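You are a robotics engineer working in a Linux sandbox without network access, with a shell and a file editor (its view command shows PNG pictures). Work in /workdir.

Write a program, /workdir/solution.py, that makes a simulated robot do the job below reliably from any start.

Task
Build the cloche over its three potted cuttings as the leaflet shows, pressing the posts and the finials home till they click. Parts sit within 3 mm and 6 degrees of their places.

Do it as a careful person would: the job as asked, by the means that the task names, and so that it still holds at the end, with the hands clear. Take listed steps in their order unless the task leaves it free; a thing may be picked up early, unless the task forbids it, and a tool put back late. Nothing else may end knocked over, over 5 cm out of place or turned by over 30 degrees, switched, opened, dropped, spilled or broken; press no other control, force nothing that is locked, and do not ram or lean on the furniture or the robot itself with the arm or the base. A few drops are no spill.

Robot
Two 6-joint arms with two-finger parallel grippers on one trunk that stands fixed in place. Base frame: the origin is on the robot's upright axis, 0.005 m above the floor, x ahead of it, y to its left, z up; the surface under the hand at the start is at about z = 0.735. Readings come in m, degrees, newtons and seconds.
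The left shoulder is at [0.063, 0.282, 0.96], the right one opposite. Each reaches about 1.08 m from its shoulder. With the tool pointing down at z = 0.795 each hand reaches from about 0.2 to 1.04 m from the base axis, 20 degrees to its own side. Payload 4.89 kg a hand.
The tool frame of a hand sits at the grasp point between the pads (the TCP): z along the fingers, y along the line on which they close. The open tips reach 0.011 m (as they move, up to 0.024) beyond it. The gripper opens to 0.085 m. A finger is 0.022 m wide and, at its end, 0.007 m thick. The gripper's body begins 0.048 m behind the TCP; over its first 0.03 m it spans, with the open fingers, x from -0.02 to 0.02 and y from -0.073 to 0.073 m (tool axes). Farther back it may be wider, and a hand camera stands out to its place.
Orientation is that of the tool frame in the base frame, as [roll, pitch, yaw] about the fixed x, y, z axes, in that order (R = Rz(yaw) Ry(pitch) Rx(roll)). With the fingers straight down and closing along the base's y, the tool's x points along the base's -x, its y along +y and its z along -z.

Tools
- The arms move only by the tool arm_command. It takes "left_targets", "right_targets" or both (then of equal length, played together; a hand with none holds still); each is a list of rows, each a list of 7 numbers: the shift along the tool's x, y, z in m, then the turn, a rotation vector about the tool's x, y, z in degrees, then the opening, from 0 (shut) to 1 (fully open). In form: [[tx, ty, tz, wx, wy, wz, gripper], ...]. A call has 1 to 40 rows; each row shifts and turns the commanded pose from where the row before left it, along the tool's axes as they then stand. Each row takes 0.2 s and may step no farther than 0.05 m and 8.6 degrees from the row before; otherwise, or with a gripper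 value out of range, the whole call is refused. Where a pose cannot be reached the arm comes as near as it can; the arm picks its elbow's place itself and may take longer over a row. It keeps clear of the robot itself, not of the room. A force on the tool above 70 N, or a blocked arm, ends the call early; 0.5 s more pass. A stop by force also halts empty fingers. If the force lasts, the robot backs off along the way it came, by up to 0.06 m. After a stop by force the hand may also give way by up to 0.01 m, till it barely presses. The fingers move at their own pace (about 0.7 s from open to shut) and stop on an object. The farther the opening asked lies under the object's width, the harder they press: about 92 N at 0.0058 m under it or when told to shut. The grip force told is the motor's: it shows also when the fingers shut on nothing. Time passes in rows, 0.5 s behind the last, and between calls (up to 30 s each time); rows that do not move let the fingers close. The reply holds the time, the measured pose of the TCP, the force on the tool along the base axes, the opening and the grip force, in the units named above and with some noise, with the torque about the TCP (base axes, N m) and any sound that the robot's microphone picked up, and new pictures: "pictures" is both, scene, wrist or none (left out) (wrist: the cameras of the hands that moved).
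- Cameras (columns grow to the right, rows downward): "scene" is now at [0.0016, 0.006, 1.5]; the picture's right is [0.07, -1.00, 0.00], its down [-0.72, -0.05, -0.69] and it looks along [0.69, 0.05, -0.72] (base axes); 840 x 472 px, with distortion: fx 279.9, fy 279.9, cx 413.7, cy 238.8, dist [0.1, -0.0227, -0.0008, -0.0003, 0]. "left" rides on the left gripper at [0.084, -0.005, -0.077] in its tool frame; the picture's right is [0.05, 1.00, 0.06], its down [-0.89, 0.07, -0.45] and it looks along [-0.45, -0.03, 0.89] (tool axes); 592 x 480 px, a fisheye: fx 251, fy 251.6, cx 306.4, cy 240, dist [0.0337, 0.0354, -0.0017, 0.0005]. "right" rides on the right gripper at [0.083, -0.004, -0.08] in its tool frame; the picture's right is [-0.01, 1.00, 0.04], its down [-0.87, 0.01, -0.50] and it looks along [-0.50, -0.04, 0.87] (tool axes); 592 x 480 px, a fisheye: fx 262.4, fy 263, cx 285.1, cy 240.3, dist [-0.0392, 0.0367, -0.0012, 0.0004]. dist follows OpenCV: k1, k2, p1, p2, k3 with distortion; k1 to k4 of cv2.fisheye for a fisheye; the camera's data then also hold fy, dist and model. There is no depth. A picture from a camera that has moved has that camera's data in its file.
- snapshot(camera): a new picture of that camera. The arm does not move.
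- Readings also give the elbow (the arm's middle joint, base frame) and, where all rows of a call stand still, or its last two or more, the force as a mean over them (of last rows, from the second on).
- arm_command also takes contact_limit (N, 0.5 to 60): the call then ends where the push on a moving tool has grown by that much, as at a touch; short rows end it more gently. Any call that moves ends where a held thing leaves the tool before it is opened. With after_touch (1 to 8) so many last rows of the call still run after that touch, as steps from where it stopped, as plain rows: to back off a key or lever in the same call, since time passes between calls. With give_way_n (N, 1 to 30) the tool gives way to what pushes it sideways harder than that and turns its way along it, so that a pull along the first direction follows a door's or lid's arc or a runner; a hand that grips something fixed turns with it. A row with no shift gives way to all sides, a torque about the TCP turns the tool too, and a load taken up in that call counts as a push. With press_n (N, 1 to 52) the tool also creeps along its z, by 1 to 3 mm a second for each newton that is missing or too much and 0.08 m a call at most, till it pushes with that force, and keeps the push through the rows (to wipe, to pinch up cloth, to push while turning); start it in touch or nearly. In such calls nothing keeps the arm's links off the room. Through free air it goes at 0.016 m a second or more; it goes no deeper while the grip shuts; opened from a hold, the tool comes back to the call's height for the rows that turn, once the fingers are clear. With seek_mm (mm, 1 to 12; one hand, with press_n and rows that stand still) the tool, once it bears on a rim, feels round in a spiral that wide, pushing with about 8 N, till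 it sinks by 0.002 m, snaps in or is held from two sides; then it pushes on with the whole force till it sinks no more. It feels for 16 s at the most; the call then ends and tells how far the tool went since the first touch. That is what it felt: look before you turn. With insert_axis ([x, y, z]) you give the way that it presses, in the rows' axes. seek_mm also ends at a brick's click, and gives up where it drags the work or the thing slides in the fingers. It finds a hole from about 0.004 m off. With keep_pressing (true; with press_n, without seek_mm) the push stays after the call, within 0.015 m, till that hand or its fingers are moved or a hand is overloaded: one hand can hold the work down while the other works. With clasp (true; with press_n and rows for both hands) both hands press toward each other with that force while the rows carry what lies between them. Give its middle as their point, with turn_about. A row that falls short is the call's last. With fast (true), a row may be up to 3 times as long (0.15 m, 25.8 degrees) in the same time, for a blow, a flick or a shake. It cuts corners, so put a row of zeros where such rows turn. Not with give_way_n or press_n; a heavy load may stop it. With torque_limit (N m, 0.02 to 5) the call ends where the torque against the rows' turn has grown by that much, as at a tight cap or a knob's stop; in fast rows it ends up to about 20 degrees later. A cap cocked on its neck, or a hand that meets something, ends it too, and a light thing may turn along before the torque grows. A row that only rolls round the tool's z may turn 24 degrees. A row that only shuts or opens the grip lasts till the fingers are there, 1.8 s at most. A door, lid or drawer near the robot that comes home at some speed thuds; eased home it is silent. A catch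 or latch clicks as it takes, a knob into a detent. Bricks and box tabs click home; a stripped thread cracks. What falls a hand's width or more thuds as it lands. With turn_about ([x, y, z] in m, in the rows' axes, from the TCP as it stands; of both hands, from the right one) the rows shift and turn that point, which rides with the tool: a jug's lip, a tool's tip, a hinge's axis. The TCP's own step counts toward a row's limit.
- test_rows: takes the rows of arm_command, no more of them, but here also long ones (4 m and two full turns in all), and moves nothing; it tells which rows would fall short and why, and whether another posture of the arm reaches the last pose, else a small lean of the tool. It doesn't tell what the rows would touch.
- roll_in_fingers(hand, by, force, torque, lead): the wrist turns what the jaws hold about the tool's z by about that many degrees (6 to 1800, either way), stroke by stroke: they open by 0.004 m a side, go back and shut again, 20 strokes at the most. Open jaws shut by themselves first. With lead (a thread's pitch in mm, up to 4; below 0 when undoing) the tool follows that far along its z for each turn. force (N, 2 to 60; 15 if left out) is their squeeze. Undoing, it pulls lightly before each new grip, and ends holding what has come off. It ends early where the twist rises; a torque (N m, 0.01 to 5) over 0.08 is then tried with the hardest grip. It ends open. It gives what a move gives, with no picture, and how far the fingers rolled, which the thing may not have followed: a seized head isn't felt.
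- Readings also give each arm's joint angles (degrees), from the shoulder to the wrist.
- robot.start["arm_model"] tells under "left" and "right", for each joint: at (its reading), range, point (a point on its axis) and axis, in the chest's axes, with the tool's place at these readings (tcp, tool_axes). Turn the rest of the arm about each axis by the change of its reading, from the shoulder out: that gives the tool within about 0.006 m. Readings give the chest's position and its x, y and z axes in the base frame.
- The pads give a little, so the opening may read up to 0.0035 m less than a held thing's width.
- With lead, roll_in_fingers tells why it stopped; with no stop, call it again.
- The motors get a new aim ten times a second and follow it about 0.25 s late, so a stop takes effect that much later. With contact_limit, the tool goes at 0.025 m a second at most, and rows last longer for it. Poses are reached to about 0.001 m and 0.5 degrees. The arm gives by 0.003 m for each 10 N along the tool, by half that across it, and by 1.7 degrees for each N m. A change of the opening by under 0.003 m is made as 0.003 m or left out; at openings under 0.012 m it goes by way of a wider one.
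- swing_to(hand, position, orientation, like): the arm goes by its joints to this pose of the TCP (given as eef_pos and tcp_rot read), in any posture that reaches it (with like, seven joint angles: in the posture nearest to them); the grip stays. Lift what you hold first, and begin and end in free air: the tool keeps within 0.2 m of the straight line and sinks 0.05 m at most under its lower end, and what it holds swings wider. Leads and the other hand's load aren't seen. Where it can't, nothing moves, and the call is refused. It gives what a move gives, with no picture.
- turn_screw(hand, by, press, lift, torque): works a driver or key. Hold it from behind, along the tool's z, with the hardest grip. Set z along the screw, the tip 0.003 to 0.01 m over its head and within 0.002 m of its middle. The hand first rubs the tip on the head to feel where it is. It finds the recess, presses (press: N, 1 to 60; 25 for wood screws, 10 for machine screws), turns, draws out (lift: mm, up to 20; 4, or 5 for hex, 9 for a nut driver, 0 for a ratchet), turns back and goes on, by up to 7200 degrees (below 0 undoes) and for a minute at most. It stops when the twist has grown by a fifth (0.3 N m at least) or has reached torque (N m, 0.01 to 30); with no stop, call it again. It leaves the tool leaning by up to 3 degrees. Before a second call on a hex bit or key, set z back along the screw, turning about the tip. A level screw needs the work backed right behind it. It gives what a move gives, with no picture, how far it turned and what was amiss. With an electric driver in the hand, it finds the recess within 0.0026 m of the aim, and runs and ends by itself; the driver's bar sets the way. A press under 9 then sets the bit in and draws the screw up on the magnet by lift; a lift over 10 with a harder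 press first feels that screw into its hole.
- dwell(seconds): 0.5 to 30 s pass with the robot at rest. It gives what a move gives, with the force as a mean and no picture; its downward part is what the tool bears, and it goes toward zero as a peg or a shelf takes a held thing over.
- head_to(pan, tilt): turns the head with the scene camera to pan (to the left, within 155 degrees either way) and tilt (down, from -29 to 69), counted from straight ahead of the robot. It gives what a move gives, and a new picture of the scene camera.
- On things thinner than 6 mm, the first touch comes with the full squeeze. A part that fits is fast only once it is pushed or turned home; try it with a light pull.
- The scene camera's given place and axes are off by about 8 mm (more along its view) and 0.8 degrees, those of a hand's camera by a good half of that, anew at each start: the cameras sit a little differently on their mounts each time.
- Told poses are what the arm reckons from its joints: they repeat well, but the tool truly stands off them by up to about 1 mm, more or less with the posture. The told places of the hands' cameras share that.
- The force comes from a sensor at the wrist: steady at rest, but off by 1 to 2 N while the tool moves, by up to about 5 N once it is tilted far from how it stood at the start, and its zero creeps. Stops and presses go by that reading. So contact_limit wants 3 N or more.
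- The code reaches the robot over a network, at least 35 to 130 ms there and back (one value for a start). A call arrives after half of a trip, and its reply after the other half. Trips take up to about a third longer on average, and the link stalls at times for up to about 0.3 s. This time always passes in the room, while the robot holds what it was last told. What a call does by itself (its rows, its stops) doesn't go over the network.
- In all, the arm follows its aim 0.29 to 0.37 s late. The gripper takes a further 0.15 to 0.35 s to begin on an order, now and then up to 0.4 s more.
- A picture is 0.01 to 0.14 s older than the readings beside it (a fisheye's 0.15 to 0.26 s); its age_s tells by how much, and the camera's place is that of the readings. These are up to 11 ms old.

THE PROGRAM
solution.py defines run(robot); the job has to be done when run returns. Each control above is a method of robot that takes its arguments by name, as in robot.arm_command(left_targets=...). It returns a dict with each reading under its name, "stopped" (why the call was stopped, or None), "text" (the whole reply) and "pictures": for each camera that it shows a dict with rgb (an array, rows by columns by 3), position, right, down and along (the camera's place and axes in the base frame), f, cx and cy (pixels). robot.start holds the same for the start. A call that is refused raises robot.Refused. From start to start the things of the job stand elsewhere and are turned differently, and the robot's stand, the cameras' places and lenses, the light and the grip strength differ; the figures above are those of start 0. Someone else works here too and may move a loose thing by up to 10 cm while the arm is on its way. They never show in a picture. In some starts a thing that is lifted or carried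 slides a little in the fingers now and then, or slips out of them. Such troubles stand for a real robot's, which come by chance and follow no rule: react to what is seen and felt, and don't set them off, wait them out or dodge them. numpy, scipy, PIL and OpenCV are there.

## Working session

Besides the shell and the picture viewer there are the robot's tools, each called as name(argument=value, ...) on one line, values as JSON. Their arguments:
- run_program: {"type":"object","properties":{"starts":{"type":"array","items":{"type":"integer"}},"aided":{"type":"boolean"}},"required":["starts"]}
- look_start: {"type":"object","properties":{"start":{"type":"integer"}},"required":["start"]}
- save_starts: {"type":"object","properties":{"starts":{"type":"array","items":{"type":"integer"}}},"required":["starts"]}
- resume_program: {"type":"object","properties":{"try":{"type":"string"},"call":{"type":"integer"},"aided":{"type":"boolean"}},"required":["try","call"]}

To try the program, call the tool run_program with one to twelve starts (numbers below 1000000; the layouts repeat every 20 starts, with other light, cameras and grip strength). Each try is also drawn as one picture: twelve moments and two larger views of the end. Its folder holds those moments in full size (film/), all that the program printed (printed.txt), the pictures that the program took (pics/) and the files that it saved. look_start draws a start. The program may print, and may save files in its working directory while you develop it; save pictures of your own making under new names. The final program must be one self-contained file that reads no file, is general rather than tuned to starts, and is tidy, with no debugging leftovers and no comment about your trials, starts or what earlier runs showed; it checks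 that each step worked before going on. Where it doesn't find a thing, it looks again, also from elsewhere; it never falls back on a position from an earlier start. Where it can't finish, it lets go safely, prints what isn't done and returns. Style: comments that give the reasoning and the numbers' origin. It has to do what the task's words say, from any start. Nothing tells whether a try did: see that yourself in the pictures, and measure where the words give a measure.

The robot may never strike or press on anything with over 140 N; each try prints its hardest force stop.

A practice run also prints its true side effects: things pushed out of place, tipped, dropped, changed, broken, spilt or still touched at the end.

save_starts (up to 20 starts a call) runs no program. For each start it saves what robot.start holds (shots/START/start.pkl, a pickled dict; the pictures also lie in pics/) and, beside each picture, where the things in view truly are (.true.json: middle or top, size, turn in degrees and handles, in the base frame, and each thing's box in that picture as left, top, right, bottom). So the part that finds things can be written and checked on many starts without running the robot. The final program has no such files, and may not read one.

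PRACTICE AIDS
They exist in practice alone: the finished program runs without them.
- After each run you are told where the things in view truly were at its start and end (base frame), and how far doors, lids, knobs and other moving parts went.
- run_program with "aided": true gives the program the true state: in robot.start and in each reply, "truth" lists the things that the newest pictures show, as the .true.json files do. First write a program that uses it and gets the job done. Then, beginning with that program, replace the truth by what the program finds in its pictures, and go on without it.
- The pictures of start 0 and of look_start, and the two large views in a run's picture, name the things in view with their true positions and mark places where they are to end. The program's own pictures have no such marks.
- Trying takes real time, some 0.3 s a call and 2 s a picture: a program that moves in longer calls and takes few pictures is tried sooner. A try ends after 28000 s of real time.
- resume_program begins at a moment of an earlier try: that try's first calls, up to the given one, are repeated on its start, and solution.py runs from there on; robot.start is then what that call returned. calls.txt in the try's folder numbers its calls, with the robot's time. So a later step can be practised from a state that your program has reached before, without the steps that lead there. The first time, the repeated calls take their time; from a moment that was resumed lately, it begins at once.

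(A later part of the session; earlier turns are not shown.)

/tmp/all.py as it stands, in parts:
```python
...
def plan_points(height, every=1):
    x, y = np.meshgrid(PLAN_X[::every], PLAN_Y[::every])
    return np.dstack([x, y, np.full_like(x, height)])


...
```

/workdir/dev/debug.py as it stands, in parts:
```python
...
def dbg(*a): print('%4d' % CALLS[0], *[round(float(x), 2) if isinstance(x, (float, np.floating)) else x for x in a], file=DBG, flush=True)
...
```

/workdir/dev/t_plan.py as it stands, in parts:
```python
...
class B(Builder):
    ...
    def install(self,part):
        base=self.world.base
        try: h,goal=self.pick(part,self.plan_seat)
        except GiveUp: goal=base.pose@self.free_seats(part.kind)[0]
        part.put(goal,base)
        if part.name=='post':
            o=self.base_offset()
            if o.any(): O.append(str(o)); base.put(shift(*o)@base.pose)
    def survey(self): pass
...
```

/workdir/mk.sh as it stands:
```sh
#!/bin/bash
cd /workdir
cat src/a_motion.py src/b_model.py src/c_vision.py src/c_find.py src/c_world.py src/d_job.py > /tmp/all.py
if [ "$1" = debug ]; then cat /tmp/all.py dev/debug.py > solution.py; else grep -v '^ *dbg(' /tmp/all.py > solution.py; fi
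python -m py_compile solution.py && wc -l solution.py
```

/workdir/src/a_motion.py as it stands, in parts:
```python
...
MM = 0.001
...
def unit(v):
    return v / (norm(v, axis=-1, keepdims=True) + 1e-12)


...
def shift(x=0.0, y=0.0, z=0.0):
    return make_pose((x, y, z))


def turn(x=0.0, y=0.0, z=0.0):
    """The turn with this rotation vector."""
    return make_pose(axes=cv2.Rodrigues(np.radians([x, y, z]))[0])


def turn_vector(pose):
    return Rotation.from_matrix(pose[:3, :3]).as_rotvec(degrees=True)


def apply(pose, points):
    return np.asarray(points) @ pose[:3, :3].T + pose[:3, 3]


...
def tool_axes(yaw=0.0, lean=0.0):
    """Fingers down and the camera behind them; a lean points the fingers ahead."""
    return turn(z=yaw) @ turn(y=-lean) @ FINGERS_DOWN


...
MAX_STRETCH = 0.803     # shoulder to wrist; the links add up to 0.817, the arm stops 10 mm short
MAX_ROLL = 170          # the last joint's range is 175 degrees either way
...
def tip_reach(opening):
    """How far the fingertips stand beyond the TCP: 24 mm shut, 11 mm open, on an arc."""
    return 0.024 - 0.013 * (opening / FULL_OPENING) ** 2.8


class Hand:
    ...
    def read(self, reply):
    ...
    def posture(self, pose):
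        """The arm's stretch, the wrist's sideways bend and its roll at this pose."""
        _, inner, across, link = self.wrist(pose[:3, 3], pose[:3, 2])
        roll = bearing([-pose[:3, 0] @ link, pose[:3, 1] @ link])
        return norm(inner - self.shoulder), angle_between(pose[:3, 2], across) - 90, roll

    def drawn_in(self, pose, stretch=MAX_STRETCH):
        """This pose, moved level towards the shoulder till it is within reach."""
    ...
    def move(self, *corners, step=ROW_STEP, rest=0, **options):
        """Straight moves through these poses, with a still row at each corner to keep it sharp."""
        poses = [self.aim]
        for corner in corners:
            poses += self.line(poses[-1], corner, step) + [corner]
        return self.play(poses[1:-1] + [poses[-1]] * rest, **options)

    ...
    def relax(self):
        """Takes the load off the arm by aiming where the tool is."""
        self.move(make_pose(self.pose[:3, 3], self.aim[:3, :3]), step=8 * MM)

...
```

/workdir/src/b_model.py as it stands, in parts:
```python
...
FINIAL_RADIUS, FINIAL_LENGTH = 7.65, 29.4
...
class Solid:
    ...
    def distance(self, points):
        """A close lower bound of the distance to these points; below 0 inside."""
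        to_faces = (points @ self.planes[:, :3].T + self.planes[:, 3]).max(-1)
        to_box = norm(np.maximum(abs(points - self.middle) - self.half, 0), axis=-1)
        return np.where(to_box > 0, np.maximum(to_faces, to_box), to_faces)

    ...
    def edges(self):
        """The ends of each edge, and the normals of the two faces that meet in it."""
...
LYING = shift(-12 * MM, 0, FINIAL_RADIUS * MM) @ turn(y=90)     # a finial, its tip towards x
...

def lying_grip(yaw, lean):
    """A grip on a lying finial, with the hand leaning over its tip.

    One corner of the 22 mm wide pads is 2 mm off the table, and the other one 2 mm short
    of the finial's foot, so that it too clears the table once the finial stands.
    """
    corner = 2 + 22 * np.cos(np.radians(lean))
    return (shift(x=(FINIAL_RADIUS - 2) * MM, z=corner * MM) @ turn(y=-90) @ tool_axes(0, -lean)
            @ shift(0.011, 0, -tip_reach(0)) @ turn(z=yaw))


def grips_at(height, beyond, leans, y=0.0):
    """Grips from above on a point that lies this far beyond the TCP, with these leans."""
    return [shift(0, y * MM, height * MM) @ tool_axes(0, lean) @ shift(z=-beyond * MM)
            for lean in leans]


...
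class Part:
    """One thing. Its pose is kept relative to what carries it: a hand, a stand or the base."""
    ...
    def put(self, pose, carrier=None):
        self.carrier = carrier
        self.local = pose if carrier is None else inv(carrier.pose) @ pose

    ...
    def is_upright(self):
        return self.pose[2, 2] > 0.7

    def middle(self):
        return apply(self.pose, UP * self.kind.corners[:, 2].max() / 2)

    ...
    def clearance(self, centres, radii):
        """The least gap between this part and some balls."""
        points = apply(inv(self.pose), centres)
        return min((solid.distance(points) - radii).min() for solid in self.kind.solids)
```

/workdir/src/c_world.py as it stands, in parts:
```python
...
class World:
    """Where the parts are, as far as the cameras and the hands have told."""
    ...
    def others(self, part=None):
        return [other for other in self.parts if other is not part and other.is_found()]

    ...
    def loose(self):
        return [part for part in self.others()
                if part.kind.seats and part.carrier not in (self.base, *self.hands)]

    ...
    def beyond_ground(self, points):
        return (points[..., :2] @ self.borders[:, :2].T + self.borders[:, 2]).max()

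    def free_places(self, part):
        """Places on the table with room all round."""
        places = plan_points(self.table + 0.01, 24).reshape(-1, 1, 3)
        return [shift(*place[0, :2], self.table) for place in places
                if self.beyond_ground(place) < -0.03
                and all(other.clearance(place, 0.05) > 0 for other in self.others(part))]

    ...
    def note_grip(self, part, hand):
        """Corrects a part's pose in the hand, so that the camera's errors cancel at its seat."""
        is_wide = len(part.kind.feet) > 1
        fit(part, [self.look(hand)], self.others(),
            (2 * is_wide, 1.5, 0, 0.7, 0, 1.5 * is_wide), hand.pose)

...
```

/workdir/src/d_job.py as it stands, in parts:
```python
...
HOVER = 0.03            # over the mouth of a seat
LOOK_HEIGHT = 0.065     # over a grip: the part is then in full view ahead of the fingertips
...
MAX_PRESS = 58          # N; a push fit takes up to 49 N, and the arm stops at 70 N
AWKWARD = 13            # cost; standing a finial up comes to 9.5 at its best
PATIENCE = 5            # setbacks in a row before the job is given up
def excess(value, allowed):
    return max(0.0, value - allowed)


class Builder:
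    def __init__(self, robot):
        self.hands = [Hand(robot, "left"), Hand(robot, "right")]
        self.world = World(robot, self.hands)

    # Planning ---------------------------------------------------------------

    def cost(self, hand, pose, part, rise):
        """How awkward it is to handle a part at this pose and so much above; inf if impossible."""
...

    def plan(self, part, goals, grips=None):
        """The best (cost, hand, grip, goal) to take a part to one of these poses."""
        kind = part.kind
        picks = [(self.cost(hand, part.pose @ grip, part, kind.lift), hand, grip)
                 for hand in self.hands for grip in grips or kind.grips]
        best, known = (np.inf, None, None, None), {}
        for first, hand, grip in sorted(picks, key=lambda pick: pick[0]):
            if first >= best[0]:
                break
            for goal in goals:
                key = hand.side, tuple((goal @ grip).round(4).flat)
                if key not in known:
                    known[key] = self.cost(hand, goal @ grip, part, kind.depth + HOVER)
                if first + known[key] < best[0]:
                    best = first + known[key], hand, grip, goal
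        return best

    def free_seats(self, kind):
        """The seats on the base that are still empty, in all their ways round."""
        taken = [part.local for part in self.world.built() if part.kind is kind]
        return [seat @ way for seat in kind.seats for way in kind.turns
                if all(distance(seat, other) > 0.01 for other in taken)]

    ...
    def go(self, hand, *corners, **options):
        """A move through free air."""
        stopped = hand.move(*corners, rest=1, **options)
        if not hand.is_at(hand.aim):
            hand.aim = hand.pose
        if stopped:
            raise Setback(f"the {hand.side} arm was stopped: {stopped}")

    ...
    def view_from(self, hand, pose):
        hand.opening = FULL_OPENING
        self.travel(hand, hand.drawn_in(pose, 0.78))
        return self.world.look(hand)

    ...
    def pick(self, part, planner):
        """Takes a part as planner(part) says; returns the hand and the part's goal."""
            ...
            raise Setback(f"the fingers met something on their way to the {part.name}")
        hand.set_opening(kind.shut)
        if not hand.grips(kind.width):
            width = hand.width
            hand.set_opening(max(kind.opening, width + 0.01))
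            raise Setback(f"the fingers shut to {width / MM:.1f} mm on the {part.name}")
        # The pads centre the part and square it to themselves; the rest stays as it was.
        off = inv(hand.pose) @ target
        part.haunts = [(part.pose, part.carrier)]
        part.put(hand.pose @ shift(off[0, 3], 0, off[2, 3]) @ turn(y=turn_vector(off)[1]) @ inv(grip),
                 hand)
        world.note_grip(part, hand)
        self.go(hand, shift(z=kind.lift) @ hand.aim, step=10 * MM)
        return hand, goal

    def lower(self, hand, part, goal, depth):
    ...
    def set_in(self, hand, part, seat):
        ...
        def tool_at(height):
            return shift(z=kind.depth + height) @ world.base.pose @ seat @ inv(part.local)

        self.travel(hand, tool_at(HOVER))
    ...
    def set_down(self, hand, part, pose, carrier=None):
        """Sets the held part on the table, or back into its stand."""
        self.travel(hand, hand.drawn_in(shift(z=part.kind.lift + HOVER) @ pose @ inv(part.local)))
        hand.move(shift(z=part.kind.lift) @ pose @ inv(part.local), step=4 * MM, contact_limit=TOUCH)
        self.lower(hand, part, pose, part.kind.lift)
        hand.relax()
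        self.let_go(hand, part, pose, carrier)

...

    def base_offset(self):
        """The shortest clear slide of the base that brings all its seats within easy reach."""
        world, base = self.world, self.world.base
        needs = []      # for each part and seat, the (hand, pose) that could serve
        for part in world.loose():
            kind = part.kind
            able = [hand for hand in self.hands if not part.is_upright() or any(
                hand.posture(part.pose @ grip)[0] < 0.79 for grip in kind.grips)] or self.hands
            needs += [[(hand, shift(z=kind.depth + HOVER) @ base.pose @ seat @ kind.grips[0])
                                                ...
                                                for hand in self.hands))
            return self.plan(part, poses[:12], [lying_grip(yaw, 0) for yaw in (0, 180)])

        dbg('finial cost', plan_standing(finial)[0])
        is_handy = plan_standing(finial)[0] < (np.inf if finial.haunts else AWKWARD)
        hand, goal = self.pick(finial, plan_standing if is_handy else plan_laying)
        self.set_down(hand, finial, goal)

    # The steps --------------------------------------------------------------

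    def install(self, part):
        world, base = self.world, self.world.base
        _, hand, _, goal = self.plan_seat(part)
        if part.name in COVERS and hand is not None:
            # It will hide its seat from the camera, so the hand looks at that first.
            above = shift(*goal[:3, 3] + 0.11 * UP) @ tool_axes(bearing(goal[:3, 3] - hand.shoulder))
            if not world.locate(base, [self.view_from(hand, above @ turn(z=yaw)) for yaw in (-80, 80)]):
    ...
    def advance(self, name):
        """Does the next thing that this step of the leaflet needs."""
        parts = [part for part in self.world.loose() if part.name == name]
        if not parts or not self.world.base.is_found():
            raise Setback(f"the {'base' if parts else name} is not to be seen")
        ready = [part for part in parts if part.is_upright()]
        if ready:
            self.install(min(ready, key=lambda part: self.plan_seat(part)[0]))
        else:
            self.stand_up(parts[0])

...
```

View /tmp/m.png

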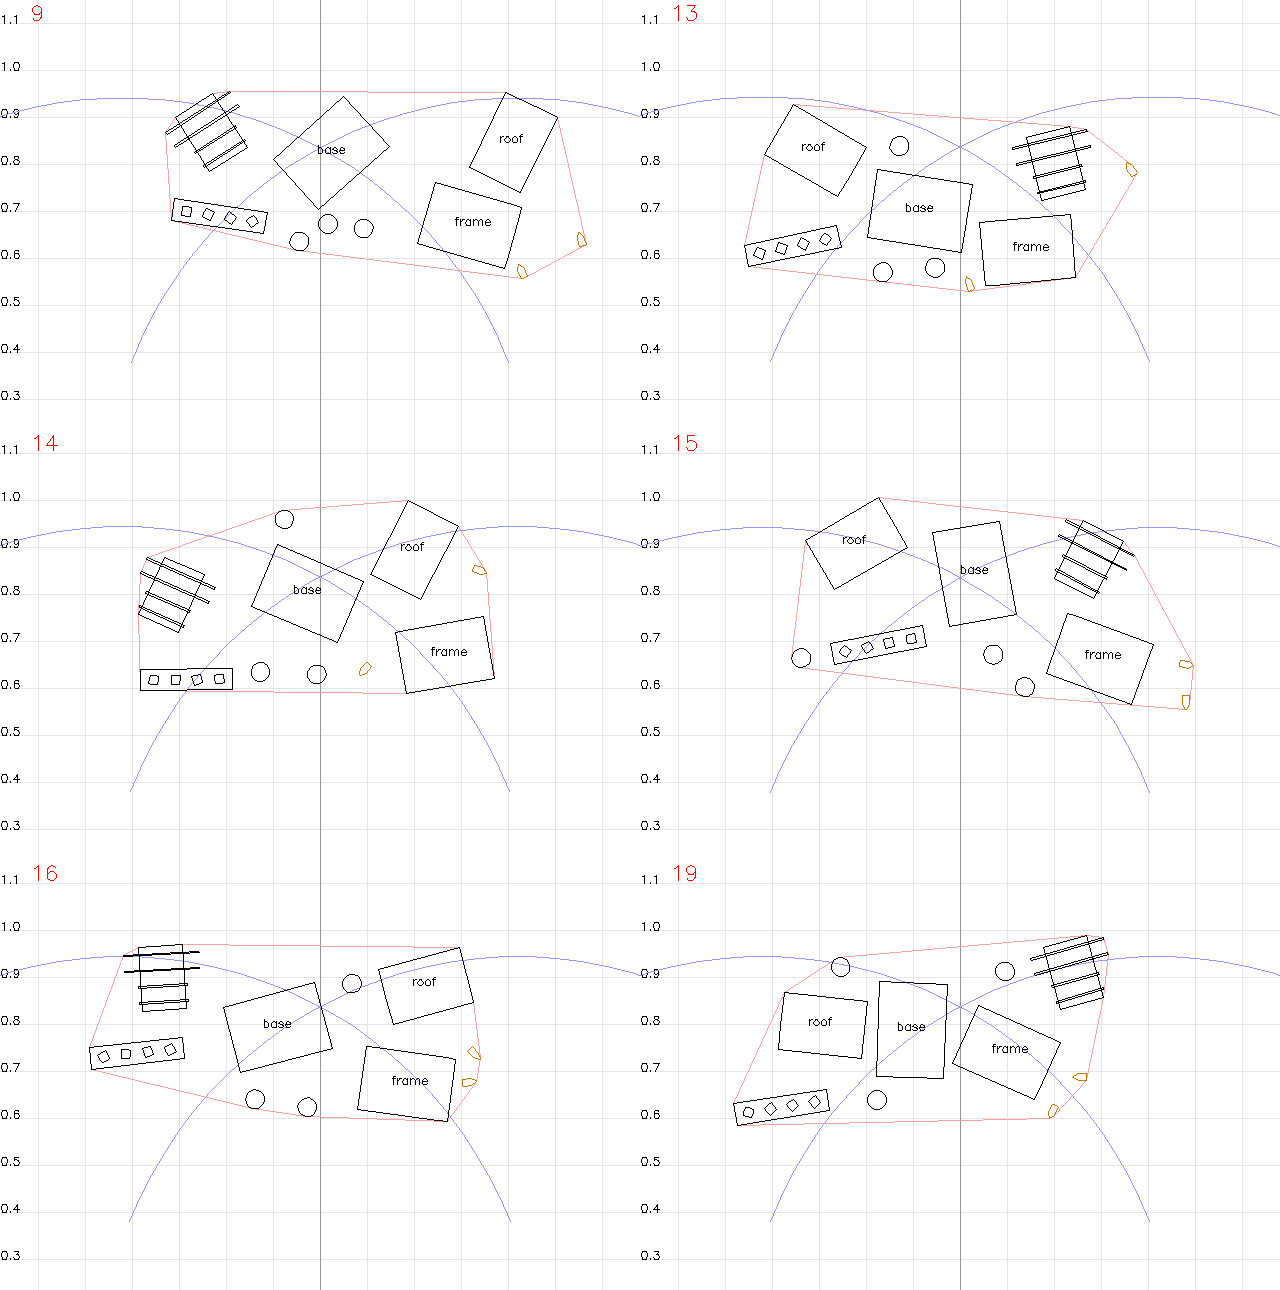

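```bash
cd /workdir && python - <<'E'
s=open('src/d_job.py').read()
a=s.index("    def base_offset"); b=s.index("    # The steps ---")
s=s[:a]+'''    def base_way(self):
        """The poses of the shortest clear slide that brings the base's seats within easy reach."""
        world, base = self.world, self.world.base
        needs = {(part.kind, tuple(hand for hand in self.hands if self.stretch(hand, part) < 0.79)
                  if part.name != "finial" else ()) for part in world.loose()}

        def strain(pose):
            return max((min(hand.posture(shift(z=kind.depth) @ pose @ seat @ kind.grips[0])[0]
                            for hand in able or self.hands)
                        for kind, able in needs for seat in kind.seats), default=0)

        def way(x, y, yaw):
            return [shift(t * x, t * y) @ base.pose @ turn(z=t * yaw) for t in np.linspace(0, 1, 6)]

        def gaps(poses):
            """To each other thing, and to where the table may end. Finials can be moved aside."""
            rim = np.vstack([apply(pose, base.kind.edges[:, 0] * [1, 1, 0.4]) for pose in poses])
            return np.array([part.clearance(rim, 0) for part in world.others(base)
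                             if part.carrier is None and part.name != "finial"]
                            + [0.035 - world.beyond_ground(rim)])

        best, allowed = [base.pose], np.minimum(gaps([base.pose]), 0.025) - 3 * MM
        least = 10 * excess(strain(base.pose), EASY_STRETCH) - 0.05
        slides = np.mgrid[-0.2:0.001:0.01, -0.14:0.141:0.02, -24:25:12].reshape(3, -1).T
        for length, slide in sorted(zip(norm(slides * [1, 1, 0.003], axis=1), slides.tolist())):
            if length < least:
                poses = way(*slide)
                price = length + 10 * excess(strain(poses[-1]), EASY_STRETCH)
                if price < least and np.all(gaps(poses) >= allowed):
                    best, least = poses, price
        return best

    def slide_base(self, hand):
        """Draws the base nearer by the post that the hand has just clicked into it."""
        base, way = self.world.base, self.base_way()
        if len(way) > 1 and not self.crowding(way, 0.04):
            goal = way[-1] @ inv(base.pose) @ hand.aim
            dbg('OFFSET', (way[-1] - base.pose)[:2, 3] * 1e3, turn_vector(way[-1] @ inv(base.pose)))
            if abs(hand.posture(goal)[2]) < MAX_ROLL and hand.posture(goal)[0] < MAX_STRETCH:
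                self.go(hand, *[pose @ inv(base.pose) @ hand.aim for pose in way[1:]], step=6 * MM)
                hand.relax()
                base.put(way[-1])

    def slide_stand(self, hand, stand):
        """Draws a stand nearer by the part just gripped, if another in it is out of reach."""
        worst = max((self.stretch(hand, part) for part in self.world.loose() if part.carrier is stand),
                    default=0)
        if worst > MAX_STRETCH - 3 * MM:
            # Less than the 5 cm by which a thing counts as out of its place.
            start, way = hand.aim, min(worst - 0.792, 0.04)
            hand.move(shift(*(way * unit(hand.shoulder[:2] - start[:2, 3]))) @ start, step=3 * MM,
                      contact_limit=12)
            hand.relax()
            dbg('STAND', way / MM, (hand.pose - start)[:2, 3] / MM, hand.force)
            stand.put(shift(*(hand.pose - start)[:2, 3]) @ stand.pose)

    def crowding(self, poses, room):
        """The finials that would have less room than this beside the base at any of these poses."""
        return [part for part in self.world.loose() if part.name == "finial" and any(
            Part(self.world.base.kind, pose).clearance(part.middle()[None], room) < 0 for pose in poses)]

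    def finial_places(self, finial, way):
        """The free places, well off the base's way, from which a finial gets onto the roof best."""
        grip = finial.kind.grips[0]
        onward = [min(50, *(self.cost(hand, way[-1] @ seat @ grip, finial, HOVER)
                            for seat in self.free_seats(finial.kind))) for hand in self.hands]

        def price(place):
            return (min(self.cost(hand, place @ grip, finial, HOVER) + more
                        for hand, more in zip(self.hands, onward))
                    + excess(0.26, min(distance(place, pose) for pose in way)) / 0.01
                    + norm(place[:2, 3]) / 0.1)

        places = sorted(self.world.free_places(finial), key=price)[:6]
        return [place @ turn(z=yaw) for place in places for yaw in range(0, 360, 30)
                if price(place) < price(places[0]) + 3]

    def lay_handy(self, finial, way):
        """Lays a finial where a hand has room to lean over it."""
        def price(pose):
            return min(self.cost(hand, pose @ lying_grip(180, 45), finial, LOOK_HEIGHT)
                       for hand in self.hands)

        places, grips = self.finial_places(finial, way), None
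        if not finial.is_upright():
            places = sorted((place @ LYING for place in places), key=price)[:8]
            grips = [lying_grip(yaw, lean) for yaw in (0, 180) for lean in (-30, -15, 0, 15, 30)]
        hand, goal = self.pick(finial, lambda part: self.plan(part, places, grips))
        self.set_down(hand, finial, goal)

    def stand_up(self, finial):
        """Stands a lying finial on the table, since only a grip from above can press it home."""
        way = [self.world.base.pose]
        places = self.finial_places(finial, way)

        def planner(part):
            return self.plan(part, places, [lying_grip(yaw, lean) for yaw in (0, 180)
                                            for lean in (30, 45, 60)])

        dbg('finial cost', planner(finial)[0])
        if planner(finial)[0] < (np.inf if finial.haunts else AWKWARD):
            hand, goal = self.pick(finial, planner)
            self.set_down(hand, finial, goal)
        else:
            self.lay_handy(finial, way)

'''+s[b:]
s=s.replace("""        if ready:
            self.install(""","""        way = self.base_way() if name == "post" else []
        # Once the posts stand, the open gripper needs 75 mm beside them.
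        crowded = [finial for finial in self.crowding(way, 0.075) if not finial.haunts]
        if crowded:
            self.lay_handy(crowded[0], way)
        elif ready:
            self.install(""")
s=s.replace("""    def plan(self, part, goals""","""    def stretch(self, hand, part):
        return min(hand.posture(shift(z=part.kind.lift) @ part.pose @ grip)[0]
                   for grip in part.kind.grips)

    def plan(self, part, goals""")
s=s.replace("AWKWARD = 13","EASY_STRETCH = 0.78     # shoulder to wrist, with some reach to spare\nAWKWARD = 13").replace("hand.drawn_in(pose, 0.78)","hand.drawn_in(pose, EASY_STRETCH)")
s=s.replace("part, kind.depth + HOVER)","part, kind.depth + 0.01)")
s=s.replace("""            return shift(z=kind.depth + height) @ world.base.pose @ seat @ inv(part.local)
""","""            return hand.drawn_in(shift(z=kind.depth + height) @ world.base.pose @ seat
                                 @ inv(part.local), MAX_STRETCH + 3 * MM)
""")
s=s.replace("""        part.haunts = [(part.pose, part.carrier)]
        part.put(hand.pose @""","""        stand, part.haunts = part.carrier, [(part.pose, part.carrier)]
        part.put(hand.pose @""")
s=s.replace("""        world.note_grip(part, hand)
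""","""        world.note_grip(part, hand)
        if stand is not None and stand.name == "pane stand":
            self.slide_stand(hand, stand)
""")
open('src/d_job.py','w').write(s)
s=open('src/b_model.py').read()
a=s.index("def lying_grip"); b=s.index("def grips_at")
s=s[:a]+'''def lying_grip(yaw, lean):
    """A grip on a lying finial, with the hand leaning over its tip (below 0: over its foot).

    The lower corner of the 22 mm wide pads is 2 mm off the table. Leaning over the tip, the
    other corner is 2 mm short of the foot, so that it clears the table once the finial stands.
    """
    along, rise = 11 * np.cos(np.radians(lean)), 11 * abs(np.sin(np.radians(lean)))
    return (shift(x=(FINIAL_RADIUS - 2 - rise) * MM, z=(2 + along if lean >= 0 else 8 + along) * MM)
            @ turn(y=-90) @ tool_axes(0, -lean) @ shift(z=-tip_reach(0)) @ turn(z=yaw))


'''+s[b:]
open('src/b_model.py','w').write(s)
s=open('src/c_world.py').read()
s=s.replace("plan_points(self.table + 0.01, 24)","plan_points(self.table + 0.01, 16)").replace("< -0.03","< -0.015").replace("place, 0.05) > 0","place, 0.04) > 0")
open('src/c_world.py','w').write(s)
s=open('dev/t_plan.py').read()
s=s.replace("""            o=self.base_offset()
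            if o.any(): O.append(str(o)); base.put(shift(*o)@base.pose)""","""            w=self.base_way()
            if len(w)>1: O.append(str(np.r_[(w[-1]-base.pose)[:2,3]*100,turn_vector(w[-1]@inv(base.pose))[2]].round())+'!'*len(self.crowding(w,.04))); base.put(w[-1])""")
open('dev/t_plan.py','w').write(s)
E
./mk.sh debug; cd dev; export OMP_NUM_THREADS=1; timeout 500 python t_plan.py "range(20)" > /tmp/f0.txt 2>&1 & timeout 500 python t_plan.py "range(20,40)" >/tmp/f1.txt 2>&1; wait; cat /tmp/f0.txt; grep -E "FAIL|Error" /tmp/f1.txt;  sed 's/ .* r[LR]/ /' /tmp/f1.txt
```

```text
1585 solution.py
0 18 pL2 pR4 pL4 PL1 PL1 PL2 PL1 sL5 sL4 lL4 lL1 fR2 rR5 fR10 fR3 fR2 fR10 fL3 14s
1 18 pL2 pR2 pL4 fR1 PL1 PL2 PL1 PL1 sL5 sL2 lL3 lL1 fR2 rR1 fR10 fR3 fR9 fR3 10s
2 18 pL2 pL2 pL2 PL1 PL1 PL1 PL1 sL4 sL4 lL3 lL1 fR2 rR2 fR11 fR3 fR10 fR3 10s
3 18 pL2 pL2 pR2 PL2 PL1 PL4 PL4 sL4 sL4 lL3 lL4 fR2 rR3 fL11 fL3 fR12 fL3 11s
4 18 pL2 pR2 pR4 PL1 [ -9.  -4. -12.] PL1 PR3 PL3 sR6 sR7 lR3 lR2 fR2 rL4 fR10 fR3 fR10 fR3 11s
5 18 pL2 pL2 pL4 PL2 PL1 PL2 PL1 sL4 sL2 lL3 lL1 fL2 rR2 fR10 fR2 fR10 fL2 12s
6 18 pL2 pL2 pR2 PL1 PL1 PL2 PL1 sL4 sL4 lL4 lL1 fR2 rR1 fR12 fR3 fR10 fR3 10s
7 18 pL2 pL3 pL5 PR1 PL1 PL1 PL1 sL4 sL4 lL3 lL4 fR2 rR2 fR10 fR2 fR10 fR2 9s
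8 18 pL2 pL2 pR2 fL4 PL1 PL1 PL2 PL1 sL4 sL4 lL3 lL2 fR2 rR1 fR10 fR3 fL11 fL3 9s
9 18 pR2 pR3 pR3 PL1 [-12.   0. -24.] PL2 [ -1.   0. -12.] PL2 PR1 sL4 sL5 lL4 lL4 fR2 rR1 fR10 fR3 fR10 fR3 19s
10 18 pL2 pR2 pL2 PL1 [-6.  2.  0.] PR2 PL2 PL3 sL4 sL5 lL3 lL3 fR2 rR1 fR10 fR2 fR10 fL3 11s
11 18 pL2 pL2 pL3 PL1 PL2 PL1 PL1 sR5 sL4 lL4 lL2 fL2 rL1 fR10 fL3 fR10 fR3 11s
12 18 pL2 pL2 pL5 PL1 PL2 PL1 PL1 sL4 sL5 lL4 lL1 fR2 rR1 fR11 fR3 fR12 fR3 11s
13 18 pL2 pL2 pL2 fL5 PL2 [-5.  0. 12.] PL1 PL2 PL1 sR4 sR5 lR3 lR3 fR2 rL1 fL11 fL3 fR13 fL3 10s
14 18 pL2 pL2 pL8 fL1 PL1 [-6.  2.  0.] PL1 PL1 PL1 sL4 sL4 lL4 lL2 fR2 rR2 fR10 fR3 fR10 fL3 10s
15 18 pR2 pR3 pL8 PR1 [-11.  -4. -12.] PL1 PL3 PR5 sR4 sR5 lR3 lR3 fR2 rL3 fR11 fR3 fR10 fR3 10s
16 18 pL2 pL2 pR5 PL2 [-6. -2.  0.] PL1 PL1 PL2 sL4 sL5 lL6 lL9 fR2 rR3 fR10 fR3 fR10 fL4 9s
17 18 pL2 pL2 pL3 PL2 PL2 PL2 PL2 sL4 sL5 lL5 lL4 fR2 rR1 fR9 fR3 fR10 fR3 10s
18 18 pR2 pL2 pL2 PL1 [-8.  2.  0.] PL1 PL2 PL2 sL4 sL4 lL3 lL2 fR2 rR2 fR10 fR3 fR10 fL4 10s
19 18 pL2 pL4 pR8 PL2 [-8.  0. -0.] PL2 [-2.  0. -0.] PL2 PL1 sR4 sR8 lR7 FAIL:long pane[0.963, 0.827] fL2 rL1 fR10 fL3 fL10 fL3 64s
39 18 pL2 pL4 pR8 PL2 [-8.  0. -0.] PL2 [-2.  0. -0.] PL2 PL1 sR4 sR8 lR7 FAIL:long pane[0.963, 0.827] fL2 rL1 fR10 fR3 fR10 fL3 63s
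20 5 fR10 fR3 fR9 fL3 10s
21 1 fR10 fR3 fR10 fR3 10s
22 2 fR10 fR3 fR10 fR3 10s
23 3 fR10 fL3 fR10 fR3 12s
24 4 fR12 fR3 fR10 fR3 11s
25 2 fR10 fR2 fR10 fL2 11s
26 1 fR9 fR3 fR10 fR3 10s
27 2 fR10 fR2 fR10 fR2 9s
28 1 fR10 fR3 fL11 fL3 8s
29 1 fR10 fR3 fR10 fR3 19s
30 1 fR11 fR2 fR10 fL3 10s
31 1 fR10 fL3 fR10 fR3 11s
32 1 fR10 fR3 fR9 fR3 12s
33 1 fL11 fL3 fR10 fL3 10s
34 2 fR11 fR3 fR10 fL3 9s
35 3 fR10 fR3 fR10 fR3 10s
36 2 fR10 fR3 fR10 fL4 9s
37 1 fR12 fR3 fR10 fR3 9s
38 2 fR10 fR3 fR10 fL4 10s
39 1 fR10 fR3 fR10 fL3 63s
```

```bash
cd /workdir && python - <<'E'
s=open('src/d_job.py').read()
s=s.replace("""        self.world = World(robot, self.hands)
""","""        self.world = World(robot, self.hands)
        self.may_slide = True       # the base is moved once at most, and only if need be
""")
s=s.replace("""        world, base = self.world, self.world.base
        needs =""","""        world, base = self.world, self.world.base
        if not self.may_slide:
            return [base.pose]
        needs =""")
s=s.replace("""                base.put(way[-1])
""","""                base.put(way[-1])
                self.may_slide = False
""")
open('src/d_job.py','w').write(s)
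s=open('dev/t_plan.py').read()
s=s.replace("base.put(w[-1])","base.put(w[-1]); self.may_slide=False")
open('dev/t_plan.py','w').write(s)
E
./mk.sh debug; cd dev; python t_plan.py "[9]"
```

```text
1589 solution.py
9 18 pR2 pR3 pR3 PL1 [-12.   0. -24.] PL2 PL2 PR1 sL4 sL6 lL4 lL4 fR2 rR1 fR10 fR3 fR10 fR3 17s
```

run_program(starts=[0,1,9,19], aided=true)

```text
start 0: the program ran to its end; ended at 966 s after 549 calls; force stops 0; side effects: none; picture: runs/014_start0/film.png
truly, at the start (base frame, m): cloche base middle [0.727, 0.09, 0.747], turned -74.0 degrees; potted coleus cutting middle [0.866, 0.036, 0.776], turned -39.0 degrees; potted coleus cutting middle [0.569, 0.085, 0.776], turned -111.0 degrees; potted coleus cutting middle [0.865, -0.049, 0.776], turned -126.0 degrees; short acrylic pane middle [0.693, 0.383, 0.793], turned 55.0 degrees; short acrylic pane middle [0.72, 0.364, 0.793], turned 55.0 degrees; long acrylic pane middle [0.748, 0.345, 0.793], turned 55.0 degrees; long acrylic pane middle [0.775, 0.326, 0.793], turned 55.0 degrees; cloche top frame middle [0.685, -0.192, 0.742], turned -68.0 degrees; cloche roof middle [0.952, -0.165, 0.773], turned -172.0 degrees; grooved post middle [0.602, 0.443, 0.806], turned 163.0 degrees; grooved post middle [0.596, 0.396, 0.806], turned 167.0 degrees; grooved post middle [0.589, 0.35, 0.806], turned -126.0 degrees; grooved post middle [0.582, 0.304, 0.806], turned 105.0 degrees; brass finial middle [0.557, -0.197, 0.742], turned -154.0 degrees; brass finial middle [0.777, -0.431, 0.742], turned -10.0 degrees
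truly, at the end (base frame, m): cloche base middle [0.727, 0.09, 0.747], turned -74.0 degrees; potted coleus cutting middle [0.715, 0.137, 0.784], turned -129.0 degrees; potted coleus cutting middle [0.74, 0.042, 0.784], turned -140.0 degrees; potted coleus cutting middle [0.727, 0.089, 0.784], turned 116.0 degrees; short acrylic pane middle [0.751, 0.009, 0.81], turned 16.0 degrees; short acrylic pane middle [0.705, 0.171, 0.81], turned 16.0 degrees; long acrylic pane middle [0.673, 0.075, 0.81], turned -74.0 degrees; long acrylic pane middle [0.782, 0.104, 0.81], turned -74.0 degrees; cloche top frame middle [0.728, 0.089, 0.869], turned 106.0 degrees; cloche roof middle [0.728, 0.088, 0.906], turned -75.0 degrees; grooved post middle [0.696, -0.006, 0.809], turned 106.0 degrees; grooved post middle [0.651, 0.156, 0.809], turned 106.0 degrees; grooved post middle [0.758, 0.186, 0.809], turned -164.0 degrees; grooved post middle [0.804, 0.024, 0.809], turned -164.0 degrees; brass finial middle [0.747, 0.016, 0.94], turned 122.0 degrees; brass finial middle [0.708, 0.16, 0.94], turned 104.0 degrees
Setback: the finial does not go home.
The cloche is built.

start 1: the program ran to its end; ended at 860 s after 479 calls; force stops 0; side effects: none; picture: runs/014_start1/film.png
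truly, at the start (base frame, m): cloche base middle [0.64, 0.061, 0.742], turned -74.0 degrees; potted coleus cutting middle [0.509, 0.057, 0.771], turned 30.0 degrees; potted coleus cutting middle [0.832, 0.034, 0.771], turned 126.0 degrees; potted coleus cutting middle [0.688, -0.358, 0.771], turned -86.0 degrees; short acrylic pane middle [0.602, 0.304, 0.787], turned -76.0 degrees; short acrylic pane middle [0.634, 0.312, 0.787], turned 104.0 degrees; long acrylic pane middle [0.666, 0.32, 0.787], turned 104.0 degrees; long acrylic pane middle [0.699, 0.328, 0.787], turned 104.0 degrees; cloche top frame middle [0.581, -0.207, 0.737], turned -102.0 degrees; cloche roof middle [0.792, -0.191, 0.768], turned -173.0 degrees; grooved post middle [0.519, 0.365, 0.8], turned -102.0 degrees; grooved post middle [0.516, 0.319, 0.8], turned 134.0 degrees; grooved post middle [0.513, 0.273, 0.8], turned -68.0 degrees; grooved post middle [0.51, 0.227, 0.8], turned -151.0 degrees; brass finial middle [0.579, -0.37, 0.738], turned 144.0 degrees; brass finial middle [0.529, -0.045, 0.738], turned -60.0 degrees
truly, at the end (base frame, m): cloche base middle [0.639, 0.062, 0.742], turned -74.0 degrees; potted coleus cutting middle [0.625, 0.109, 0.779], turned 1.0 degrees; potted coleus cutting middle [0.639, 0.063, 0.779], turned 9.0 degrees; potted coleus cutting middle [0.652, 0.017, 0.779], turned 20.0 degrees; short acrylic pane middle [0.663, -0.018, 0.804], turned 17.0 degrees; short acrylic pane middle [0.615, 0.142, 0.804], turned -164.0 degrees; long acrylic pane middle [0.585, 0.045, 0.804], turned 106.0 degrees; long acrylic pane middle [0.692, 0.078, 0.804], turned 107.0 degrees; cloche top frame middle [0.639, 0.062, 0.863], turned -74.0 degrees; cloche roof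 middle [0.639, 0.061, 0.9], turned -73.0 degrees; grooved post middle [0.562, 0.126, 0.803], turned -163.0 degrees; grooved post middle [0.669, 0.158, 0.803], turned 107.0 degrees; grooved post middle [0.609, -0.034, 0.803], turned 16.0 degrees; grooved post middle [0.716, -0.002, 0.803], turned -163.0 degrees; brass finial middle [0.618, 0.132, 0.934], turned -71.0 degrees; brass finial middle [0.66, -0.01, 0.934], turned 133.0 degrees
Setback: the right arm was stopped: stopped in row 4 (right hand): the held thing left the tool; the commanded pose is now the measured one.
The cloche is built.

start 9: the program ran to its end; ended at 810 s after 456 calls; force stops 0; side effects: none; picture: runs/014_start9/film.png
truly, at the start (base frame, m): cloche base middle [0.824, -0.024, 0.759], turned -48.0 degrees; potted coleus cutting middle [0.636, 0.044, 0.788], turned 77.0 degrees; potted coleus cutting middle [0.674, -0.017, 0.788], turned 9.0 degrees; potted coleus cutting middle [0.664, -0.093, 0.788], turned -14.0 degrees; short acrylic pane middle [0.824, 0.204, 0.805], turned 123.0 degrees; short acrylic pane middle [0.853, 0.222, 0.805], turned 123.0 degrees; long acrylic pane middle [0.882, 0.241, 0.805], turned 123.0 degrees; long acrylic pane middle [0.91, 0.259, 0.805], turned 123.0 degrees; cloche top frame middle [0.67, -0.319, 0.753], turned -106.0 degrees; cloche roof middle [0.847, -0.411, 0.785], turned -26.0 degrees; grooved post middle [0.7, 0.284, 0.818], turned -7.0 degrees; grooved post middle [0.693, 0.238, 0.818], turned 63.0 degrees; grooved post middle [0.686, 0.191, 0.818], turned 144.0 degrees; grooved post middle [0.679, 0.144, 0.818], turned -145.0 degrees; brass finial middle [0.573, -0.429, 0.754], turned 24.0 degrees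; brass finial middle [0.642, -0.555, 0.754], turned 17.0 degrees
truly, at the end (base frame, m): cloche base middle [0.715, -0.024, 0.759], turned -72.0 degrees; potted coleus cutting middle [0.715, -0.024, 0.796], turned -115.0 degrees; potted coleus cutting middle [0.73, -0.071, 0.796], turned -93.0 degrees; potted coleus cutting middle [0.7, 0.023, 0.796], turned -161.0 degrees; short acrylic pane middle [0.689, 0.057, 0.822], turned -162.0 degrees; short acrylic pane middle [0.742, -0.105, 0.822], turned -162.0 degrees; long acrylic pane middle [0.661, -0.042, 0.822], turned 108.0 degrees; long acrylic pane middle [0.768, -0.006, 0.822], turned 108.0 degrees; cloche top frame middle [0.715, -0.023, 0.882], turned -72.0 degrees; cloche roof middle [0.715, -0.023, 0.92], turned 108.0 degrees; grooved post middle [0.634, 0.04, 0.821], turned -162.0 degrees; grooved post middle [0.687, -0.123, 0.821], turned 18.0 degrees; grooved post middle [0.743, 0.075, 0.821], turned 108.0 degrees; grooved post middle [0.795, -0.088, 0.821], turned -162.0 degrees; brass finial middle [0.692, 0.049, 0.954], turned -60.0 degrees; brass finial middle [0.738, -0.095, 0.954], turned 108.0 degrees
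Setback: the finial is not where it was.
The cloche is built.

start 19: the program ran to its end; ended at 836 s after 441 calls; force stops 0; side effects: none; picture: runs/014_start19/film.png
truly, at the start (base frame, m): cloche base middle [0.788, 0.103, 0.747], turned -2.0 degrees; potted coleus cutting middle [0.922, 0.254, 0.777], turned 46.0 degrees; potted coleus cutting middle [0.913, -0.096, 0.777], turned -120.0 degrees; potted coleus cutting middle [0.639, 0.176, 0.777], turned -27.0 degrees; short acrylic pane middle [0.862, -0.255, 0.794], turned 106.0 degrees; short acrylic pane middle [0.895, -0.246, 0.794], turned 106.0 degrees; long acrylic pane middle [0.928, -0.237, 0.794], turned 106.0 degrees; long acrylic pane middle [0.96, -0.228, 0.794], turned 106.0 degrees; cloche top frame middle [0.74, -0.099, 0.742], turned -114.0 degrees; cloche roof middle [0.798, 0.292, 0.774], turned -96.0 degrees; grooved post middle [0.613, 0.45, 0.807], turned 78.0 degrees; grooved post middle [0.62, 0.403, 0.807], turned 41.0 degrees; grooved post middle [0.628, 0.356, 0.807], turned -139.0 degrees; grooved post middle [0.635, 0.309, 0.807], turned 41.0 degrees; brass finial middle [0.688, -0.255, 0.743], turned 93.0 degrees; brass finial middle [0.614, -0.197, 0.743], turned 152.0 degrees
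truly, at the end (base frame, m): cloche base middle [0.719, 0.103, 0.747], turned -3.0 degrees; potted coleus cutting middle [0.72, 0.103, 0.785], turned -2.0 degrees; potted coleus cutting middle [0.671, 0.106, 0.785], turned -63.0 degrees; potted coleus cutting middle [0.77, 0.101, 0.785], turned -60.0 degrees; short acrylic pane middle [0.634, 0.109, 0.811], turned -93.0 degrees; short acrylic pane middle [0.804, 0.099, 0.811], turned -93.0 degrees; long acrylic pane middle [0.717, 0.046, 0.811], turned 177.0 degrees; long acrylic pane middle [0.723, 0.16, 0.811], turned 177.0 degrees; cloche top frame middle [0.719, 0.103, 0.871], turned 177.0 degrees; cloche roof middle [0.719, 0.102, 0.909], turned 177.0 degrees; grooved post middle [0.631, 0.051, 0.81], turned -3.0 degrees; grooved post middle [0.807, 0.156, 0.81], turned -3.0 degrees; grooved post middle [0.637, 0.165, 0.81], turned 87.0 degrees; grooved post middle [0.801, 0.042, 0.81], turned 87.0 degrees; brass finial middle [0.643, 0.106, 0.944], turned 176.0 degrees; brass finial middle [0.795, 0.097, 0.944], turned 151.0 degrees
The cloche is built.
```

View /workdir/runs/014_start0/film.png

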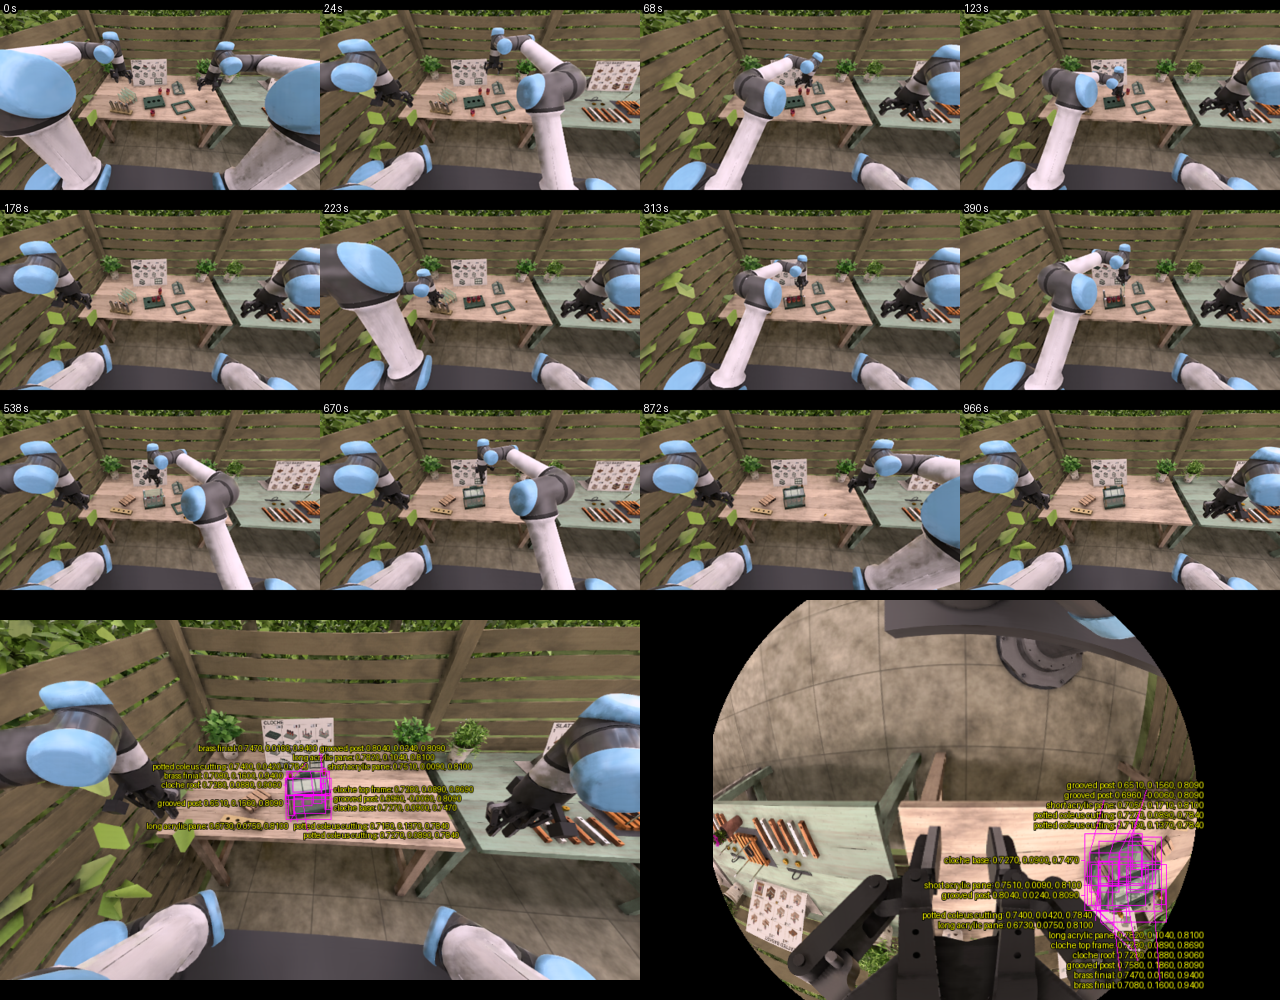

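```bash
cd /workdir/runs; grep -v stock 014_start0/dbg.txt | sed -n '/locate frame/,$p' | cut -c1-130 | awk '!/push/ || (++n%4==0)' | head -100
```

```text
 301 locate frame True 0.6 moved [-1.   0.9] err [ 1.4 -2.   0.8] yaw 0.0 tilt 0
 305 grip frame right 20.5 91.8 [ 0.2 -0.6  0.7] [-0.7  0.  -0.2] posture 0.62 -0 78 lean 0
 308 held frame 0.58 [0. 0. 0.] err [ 0.6 -0.7  0.6] yaw 0.0 tilt 1
 319 EVENT None stopped in row 5 (right hand): the force on the tool changed by as much as was asked; the commanded pose now lies 
 319 touch frame 1.53
 322 locate base True 0.68 moved [ 0.3 -0.7] err [ 0.3 -0.5  0.8] yaw 0.7 tilt 0
 322 SET frame True 0.68 err [ 0.3 -0.5  2.2] yaw 0.7 tilt 0
 326 locate base True 0.61 moved [-0.4  0.5] err [ 0.7 -1.   0.8] yaw 0.6 tilt 0
 328 locate roof True 0.58 moved [0.3 1.6] err [ 1.1 -1.   0.8] yaw 0.7 tilt 0
 332 grip roof right 11.2 90.8 [ 0.6 -0.6 -0. ] [ 0.2  0.  -0.6] posture 0.79 0 1 lean 10
 335 held roof 0.49 [0. 0. 0.] err [-0.  -0.   0.7] yaw -0.1 tilt 0
 345 EVENT None stopped in row 4 (right hand): the force on the tool changed by as much as was asked; the commanded pose now lies 
 345 touch roof 0.92
 348 locate base True 0.51 moved [-0.9  1. ] err [ 1.6 -2.   0.8] yaw 0.5 tilt 0
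 348 SET roof True 0.51 err [ 0.6 -1.   2.2] yaw 0.5 tilt 0
 348 finial cost 9.51
 350 locate finial True 0.66 moved [-1.3 -0.4] err [ 1.1 -0.1  0.1] yaw 1.8 tilt 90
 354 grip finial right 14.7 91.7 [ 0.   0.1 -0. ] [0.  0.  0.1] posture 0.33 -9 -16 lean 30
 361 EVENT None stopped in row 3 (right hand): the force on the tool changed by as much as was asked; the commanded pose now lies 
 361 touch finial 1.51
 366 locate finial True 0.69 moved [-0.7  0.1] err [ 1.7 -0.1  0.8] yaw 2.0 tilt 0
 370 grip finial right 14.7 91.9 [-0.  -1.2 -0. ] [ 0.2 -0.   0. ] posture 0.49 -0 21 lean 0
 373 held finial 0.56 [-0. -0.  0.] err [-0.6 -0.8  0.7] yaw 1.4 tilt 0
 373 locate base True 0.48 moved [ 1.3 -0.9] err [ 0.3 -1.1  0.8] yaw 0.6 tilt 0
 380 EVENT None stopped in row 3 (right hand): the force on the tool changed by as much as was asked; the commanded pose now lies 
 380 touch finial 2.67
 382 EVENT snap None
 386 locate base True 0.49 moved [-0.5  0.5] err [ 0.8 -1.6  0.8] yaw 0.6 tilt 0
 386 SET finial True 0.53 err [ 0.1 -1.1  2.7] yaw 1.6 tilt 0
 386 finial cost 9.42
 388 locate finial True 0.61 moved [-0.8  1.1] err [11.3 -2.7  0.1] yaw 0.8 tilt 90 BIG
 392 grip finial right 14.7 91.5 [ 0.  -0.9 -0. ] [ 0. -0.  0.] posture 0.50 -0 -1 lean 30
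 395 EVENT None stopped in row 8 (right hand): the force on the tool changed by as much as was asked; the commanded pose now lies 
 397 EVENT None stopped in row 3 (right hand): the force on the tool changed by as much as was asked; the commanded pose now lies 
 397 touch finial 12.48
 398 held finial 0.51 [ 0.  0. -0.] err [  1.3   0.4 -11.7] yaw -0.1 tilt 180 BIG
 399   bear 12.45 [-0.3 -0.1  5.9] -0.01
 400   wiggle 0.8 12.52 [-2.1  0.1  6.8] 0.0
 402 EVENT None stopped in row 4 (right hand): the force on the tool changed by as much as was asked; the commanded pose now lies 
 402 touch finial 12.51
 403   bear 12.49 [-0.1  0.1  6.1] 0.02
 404   wiggle 1.3 12.45 [-1.9 -0.4  6.5] 0.0
 406 EVENT None stopped in row 4 (right hand): the force on the tool changed by as much as was asked; the commanded pose now lies 
 406 touch finial 12.41
 407   bear 12.38 [0.6 0.4 5.7] 0.09
 408   wiggle 1.8 12.28 [-1.4 -1.5  7.1] -0.04
 410 EVENT None stopped in row 4 (right hand): the force on the tool changed by as much as was asked; the commanded pose now lies 
 410 touch finial 12.38
 411   bear 12.38 [-0.5 -0.   5.7] 0.03
 412   wiggle 2.4 12.42 [-1.8 -1.3  6.9] -0.05
 414 EVENT None stopped in row 4 (right hand): the force on the tool changed by as much as was asked; the commanded pose now lies 
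 414 touch finial 12.37
 415 held finial 0.47 [0. 0. 0.] err [  1.4   0.3 -11.6] yaw -0.0 tilt 180 BIG
 416   bear 12.34 [-0.3  0.   5.3] 0.03
 417   wiggle 3.0 12.42 [-0.9 -1.5  6.8] 0.01
 419 EVENT None stopped in row 4 (right hand): the force on the tool changed by as much as was asked; the commanded pose now lies 
 419 touch finial 12.41
 420   bear 12.51 [ 0.1 -0.2  5.4] -0.02
 427 locate finial True 0.56 moved [ 3.8 -3.2] err [-2.8  4.2  0.8] yaw 0.0 tilt 180 BIG
 431 grip finial left 14.3 91.7 [-0.  -0.2 -0. ] [ 0.1 -0.2  0. ] posture 0.70 0 20 lean 0
 434 held finial 0.23 [ 0.  0. -0.] err [-0.8  5.7  0.2] yaw 0.5 tilt 179 BIG
 434 locate base True 0.59 moved [-1.2  0.9] err [ 1.9 -2.5  0.8] yaw 0.2 tilt 0 BIG
 445 EVENT None stopped in row 5 (left hand): the force on the tool changed by as much as was asked; the commanded pose now lies o
 445 touch finial 1.78
 445   push [-0.4 -0.1  0.4] 951.4 []
 449   push [-2.7  1.4 27.5] 951.3 []
 453   push [-1.2 -0.2 50.8] 949.3 []
 457 held finial 0.16 [0. 0. 0.] err [-0.7  5.7  2.6] yaw 4.2 tilt 180 BIG
 457 locate base True 0.56 moved [ 0.6 -1.9] err [ 1.3 -0.7  0.8] yaw 0.2 tilt 0
 465 EVENT None stopped in row 6 (left hand): the force on the tool changed by as much as was asked; the commanded pose now lies o
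 465 touch finial -0.53
 467   push [-2.4  0.3 14.5] 949.0 []
 471   push [-4.1  1.7 42.1] 949.0 []
 475 SETBACK the finial does not go home
 482 EVENT None stopped in row 6 (left hand): the force on the tool changed by as much as was asked; the commanded pose now lies o
 482 touch finial -1.7
 503 finial cost 9.84
 505 locate finial True 0.79 moved [ 0.9 -0.7] err [-0.  -0.5  0.1] yaw 0.6 tilt 90
 509 grip finial right 14.7 92.2 [ 0. -1. -0.] [-0. -0. -0.] posture 0.43 25 55 lean 30
 516 EVENT None stopped in row 4 (right hand): the force on the tool changed by as much as was asked; the commanded pose now lies 
 516 touch finial 0.19
 522 locate finial True 0.72 moved [0.6 0.8] err [ 0.4 -0.8  0.8] yaw 28.0 tilt 0
 526 grip finial left 14.7 91.7 [-0.  -0.1 -0. ] [-0.1  0.1 -0. ] posture 0.70 0 20 lean 0
 529 held finial 0.37 [0. 0. 0.] err [ 0.8 -0.6  1.1] yaw 28.6 tilt 0
 529 locate base True 0.58 moved [-0.2  1.1] err [0.2 1.3 0.8] yaw 0.5 tilt 0
 540 EVENT None stopped in row 4 (left hand): the force on the tool changed by as much as was asked; the commanded pose now lies o
 540 touch finial 2.77
 540   push [-0.2 -0.3  1.2] 954.0 []
 542 EVENT snap None
 546 locate base True 0.61 moved [-0.   0.3] err [0.2 1.  0.8] yaw 0.7 tilt 0
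 546 SET finial True 0.6 err [ 0.8 -0.5  2.7] yaw 28.7 tilt 0
```

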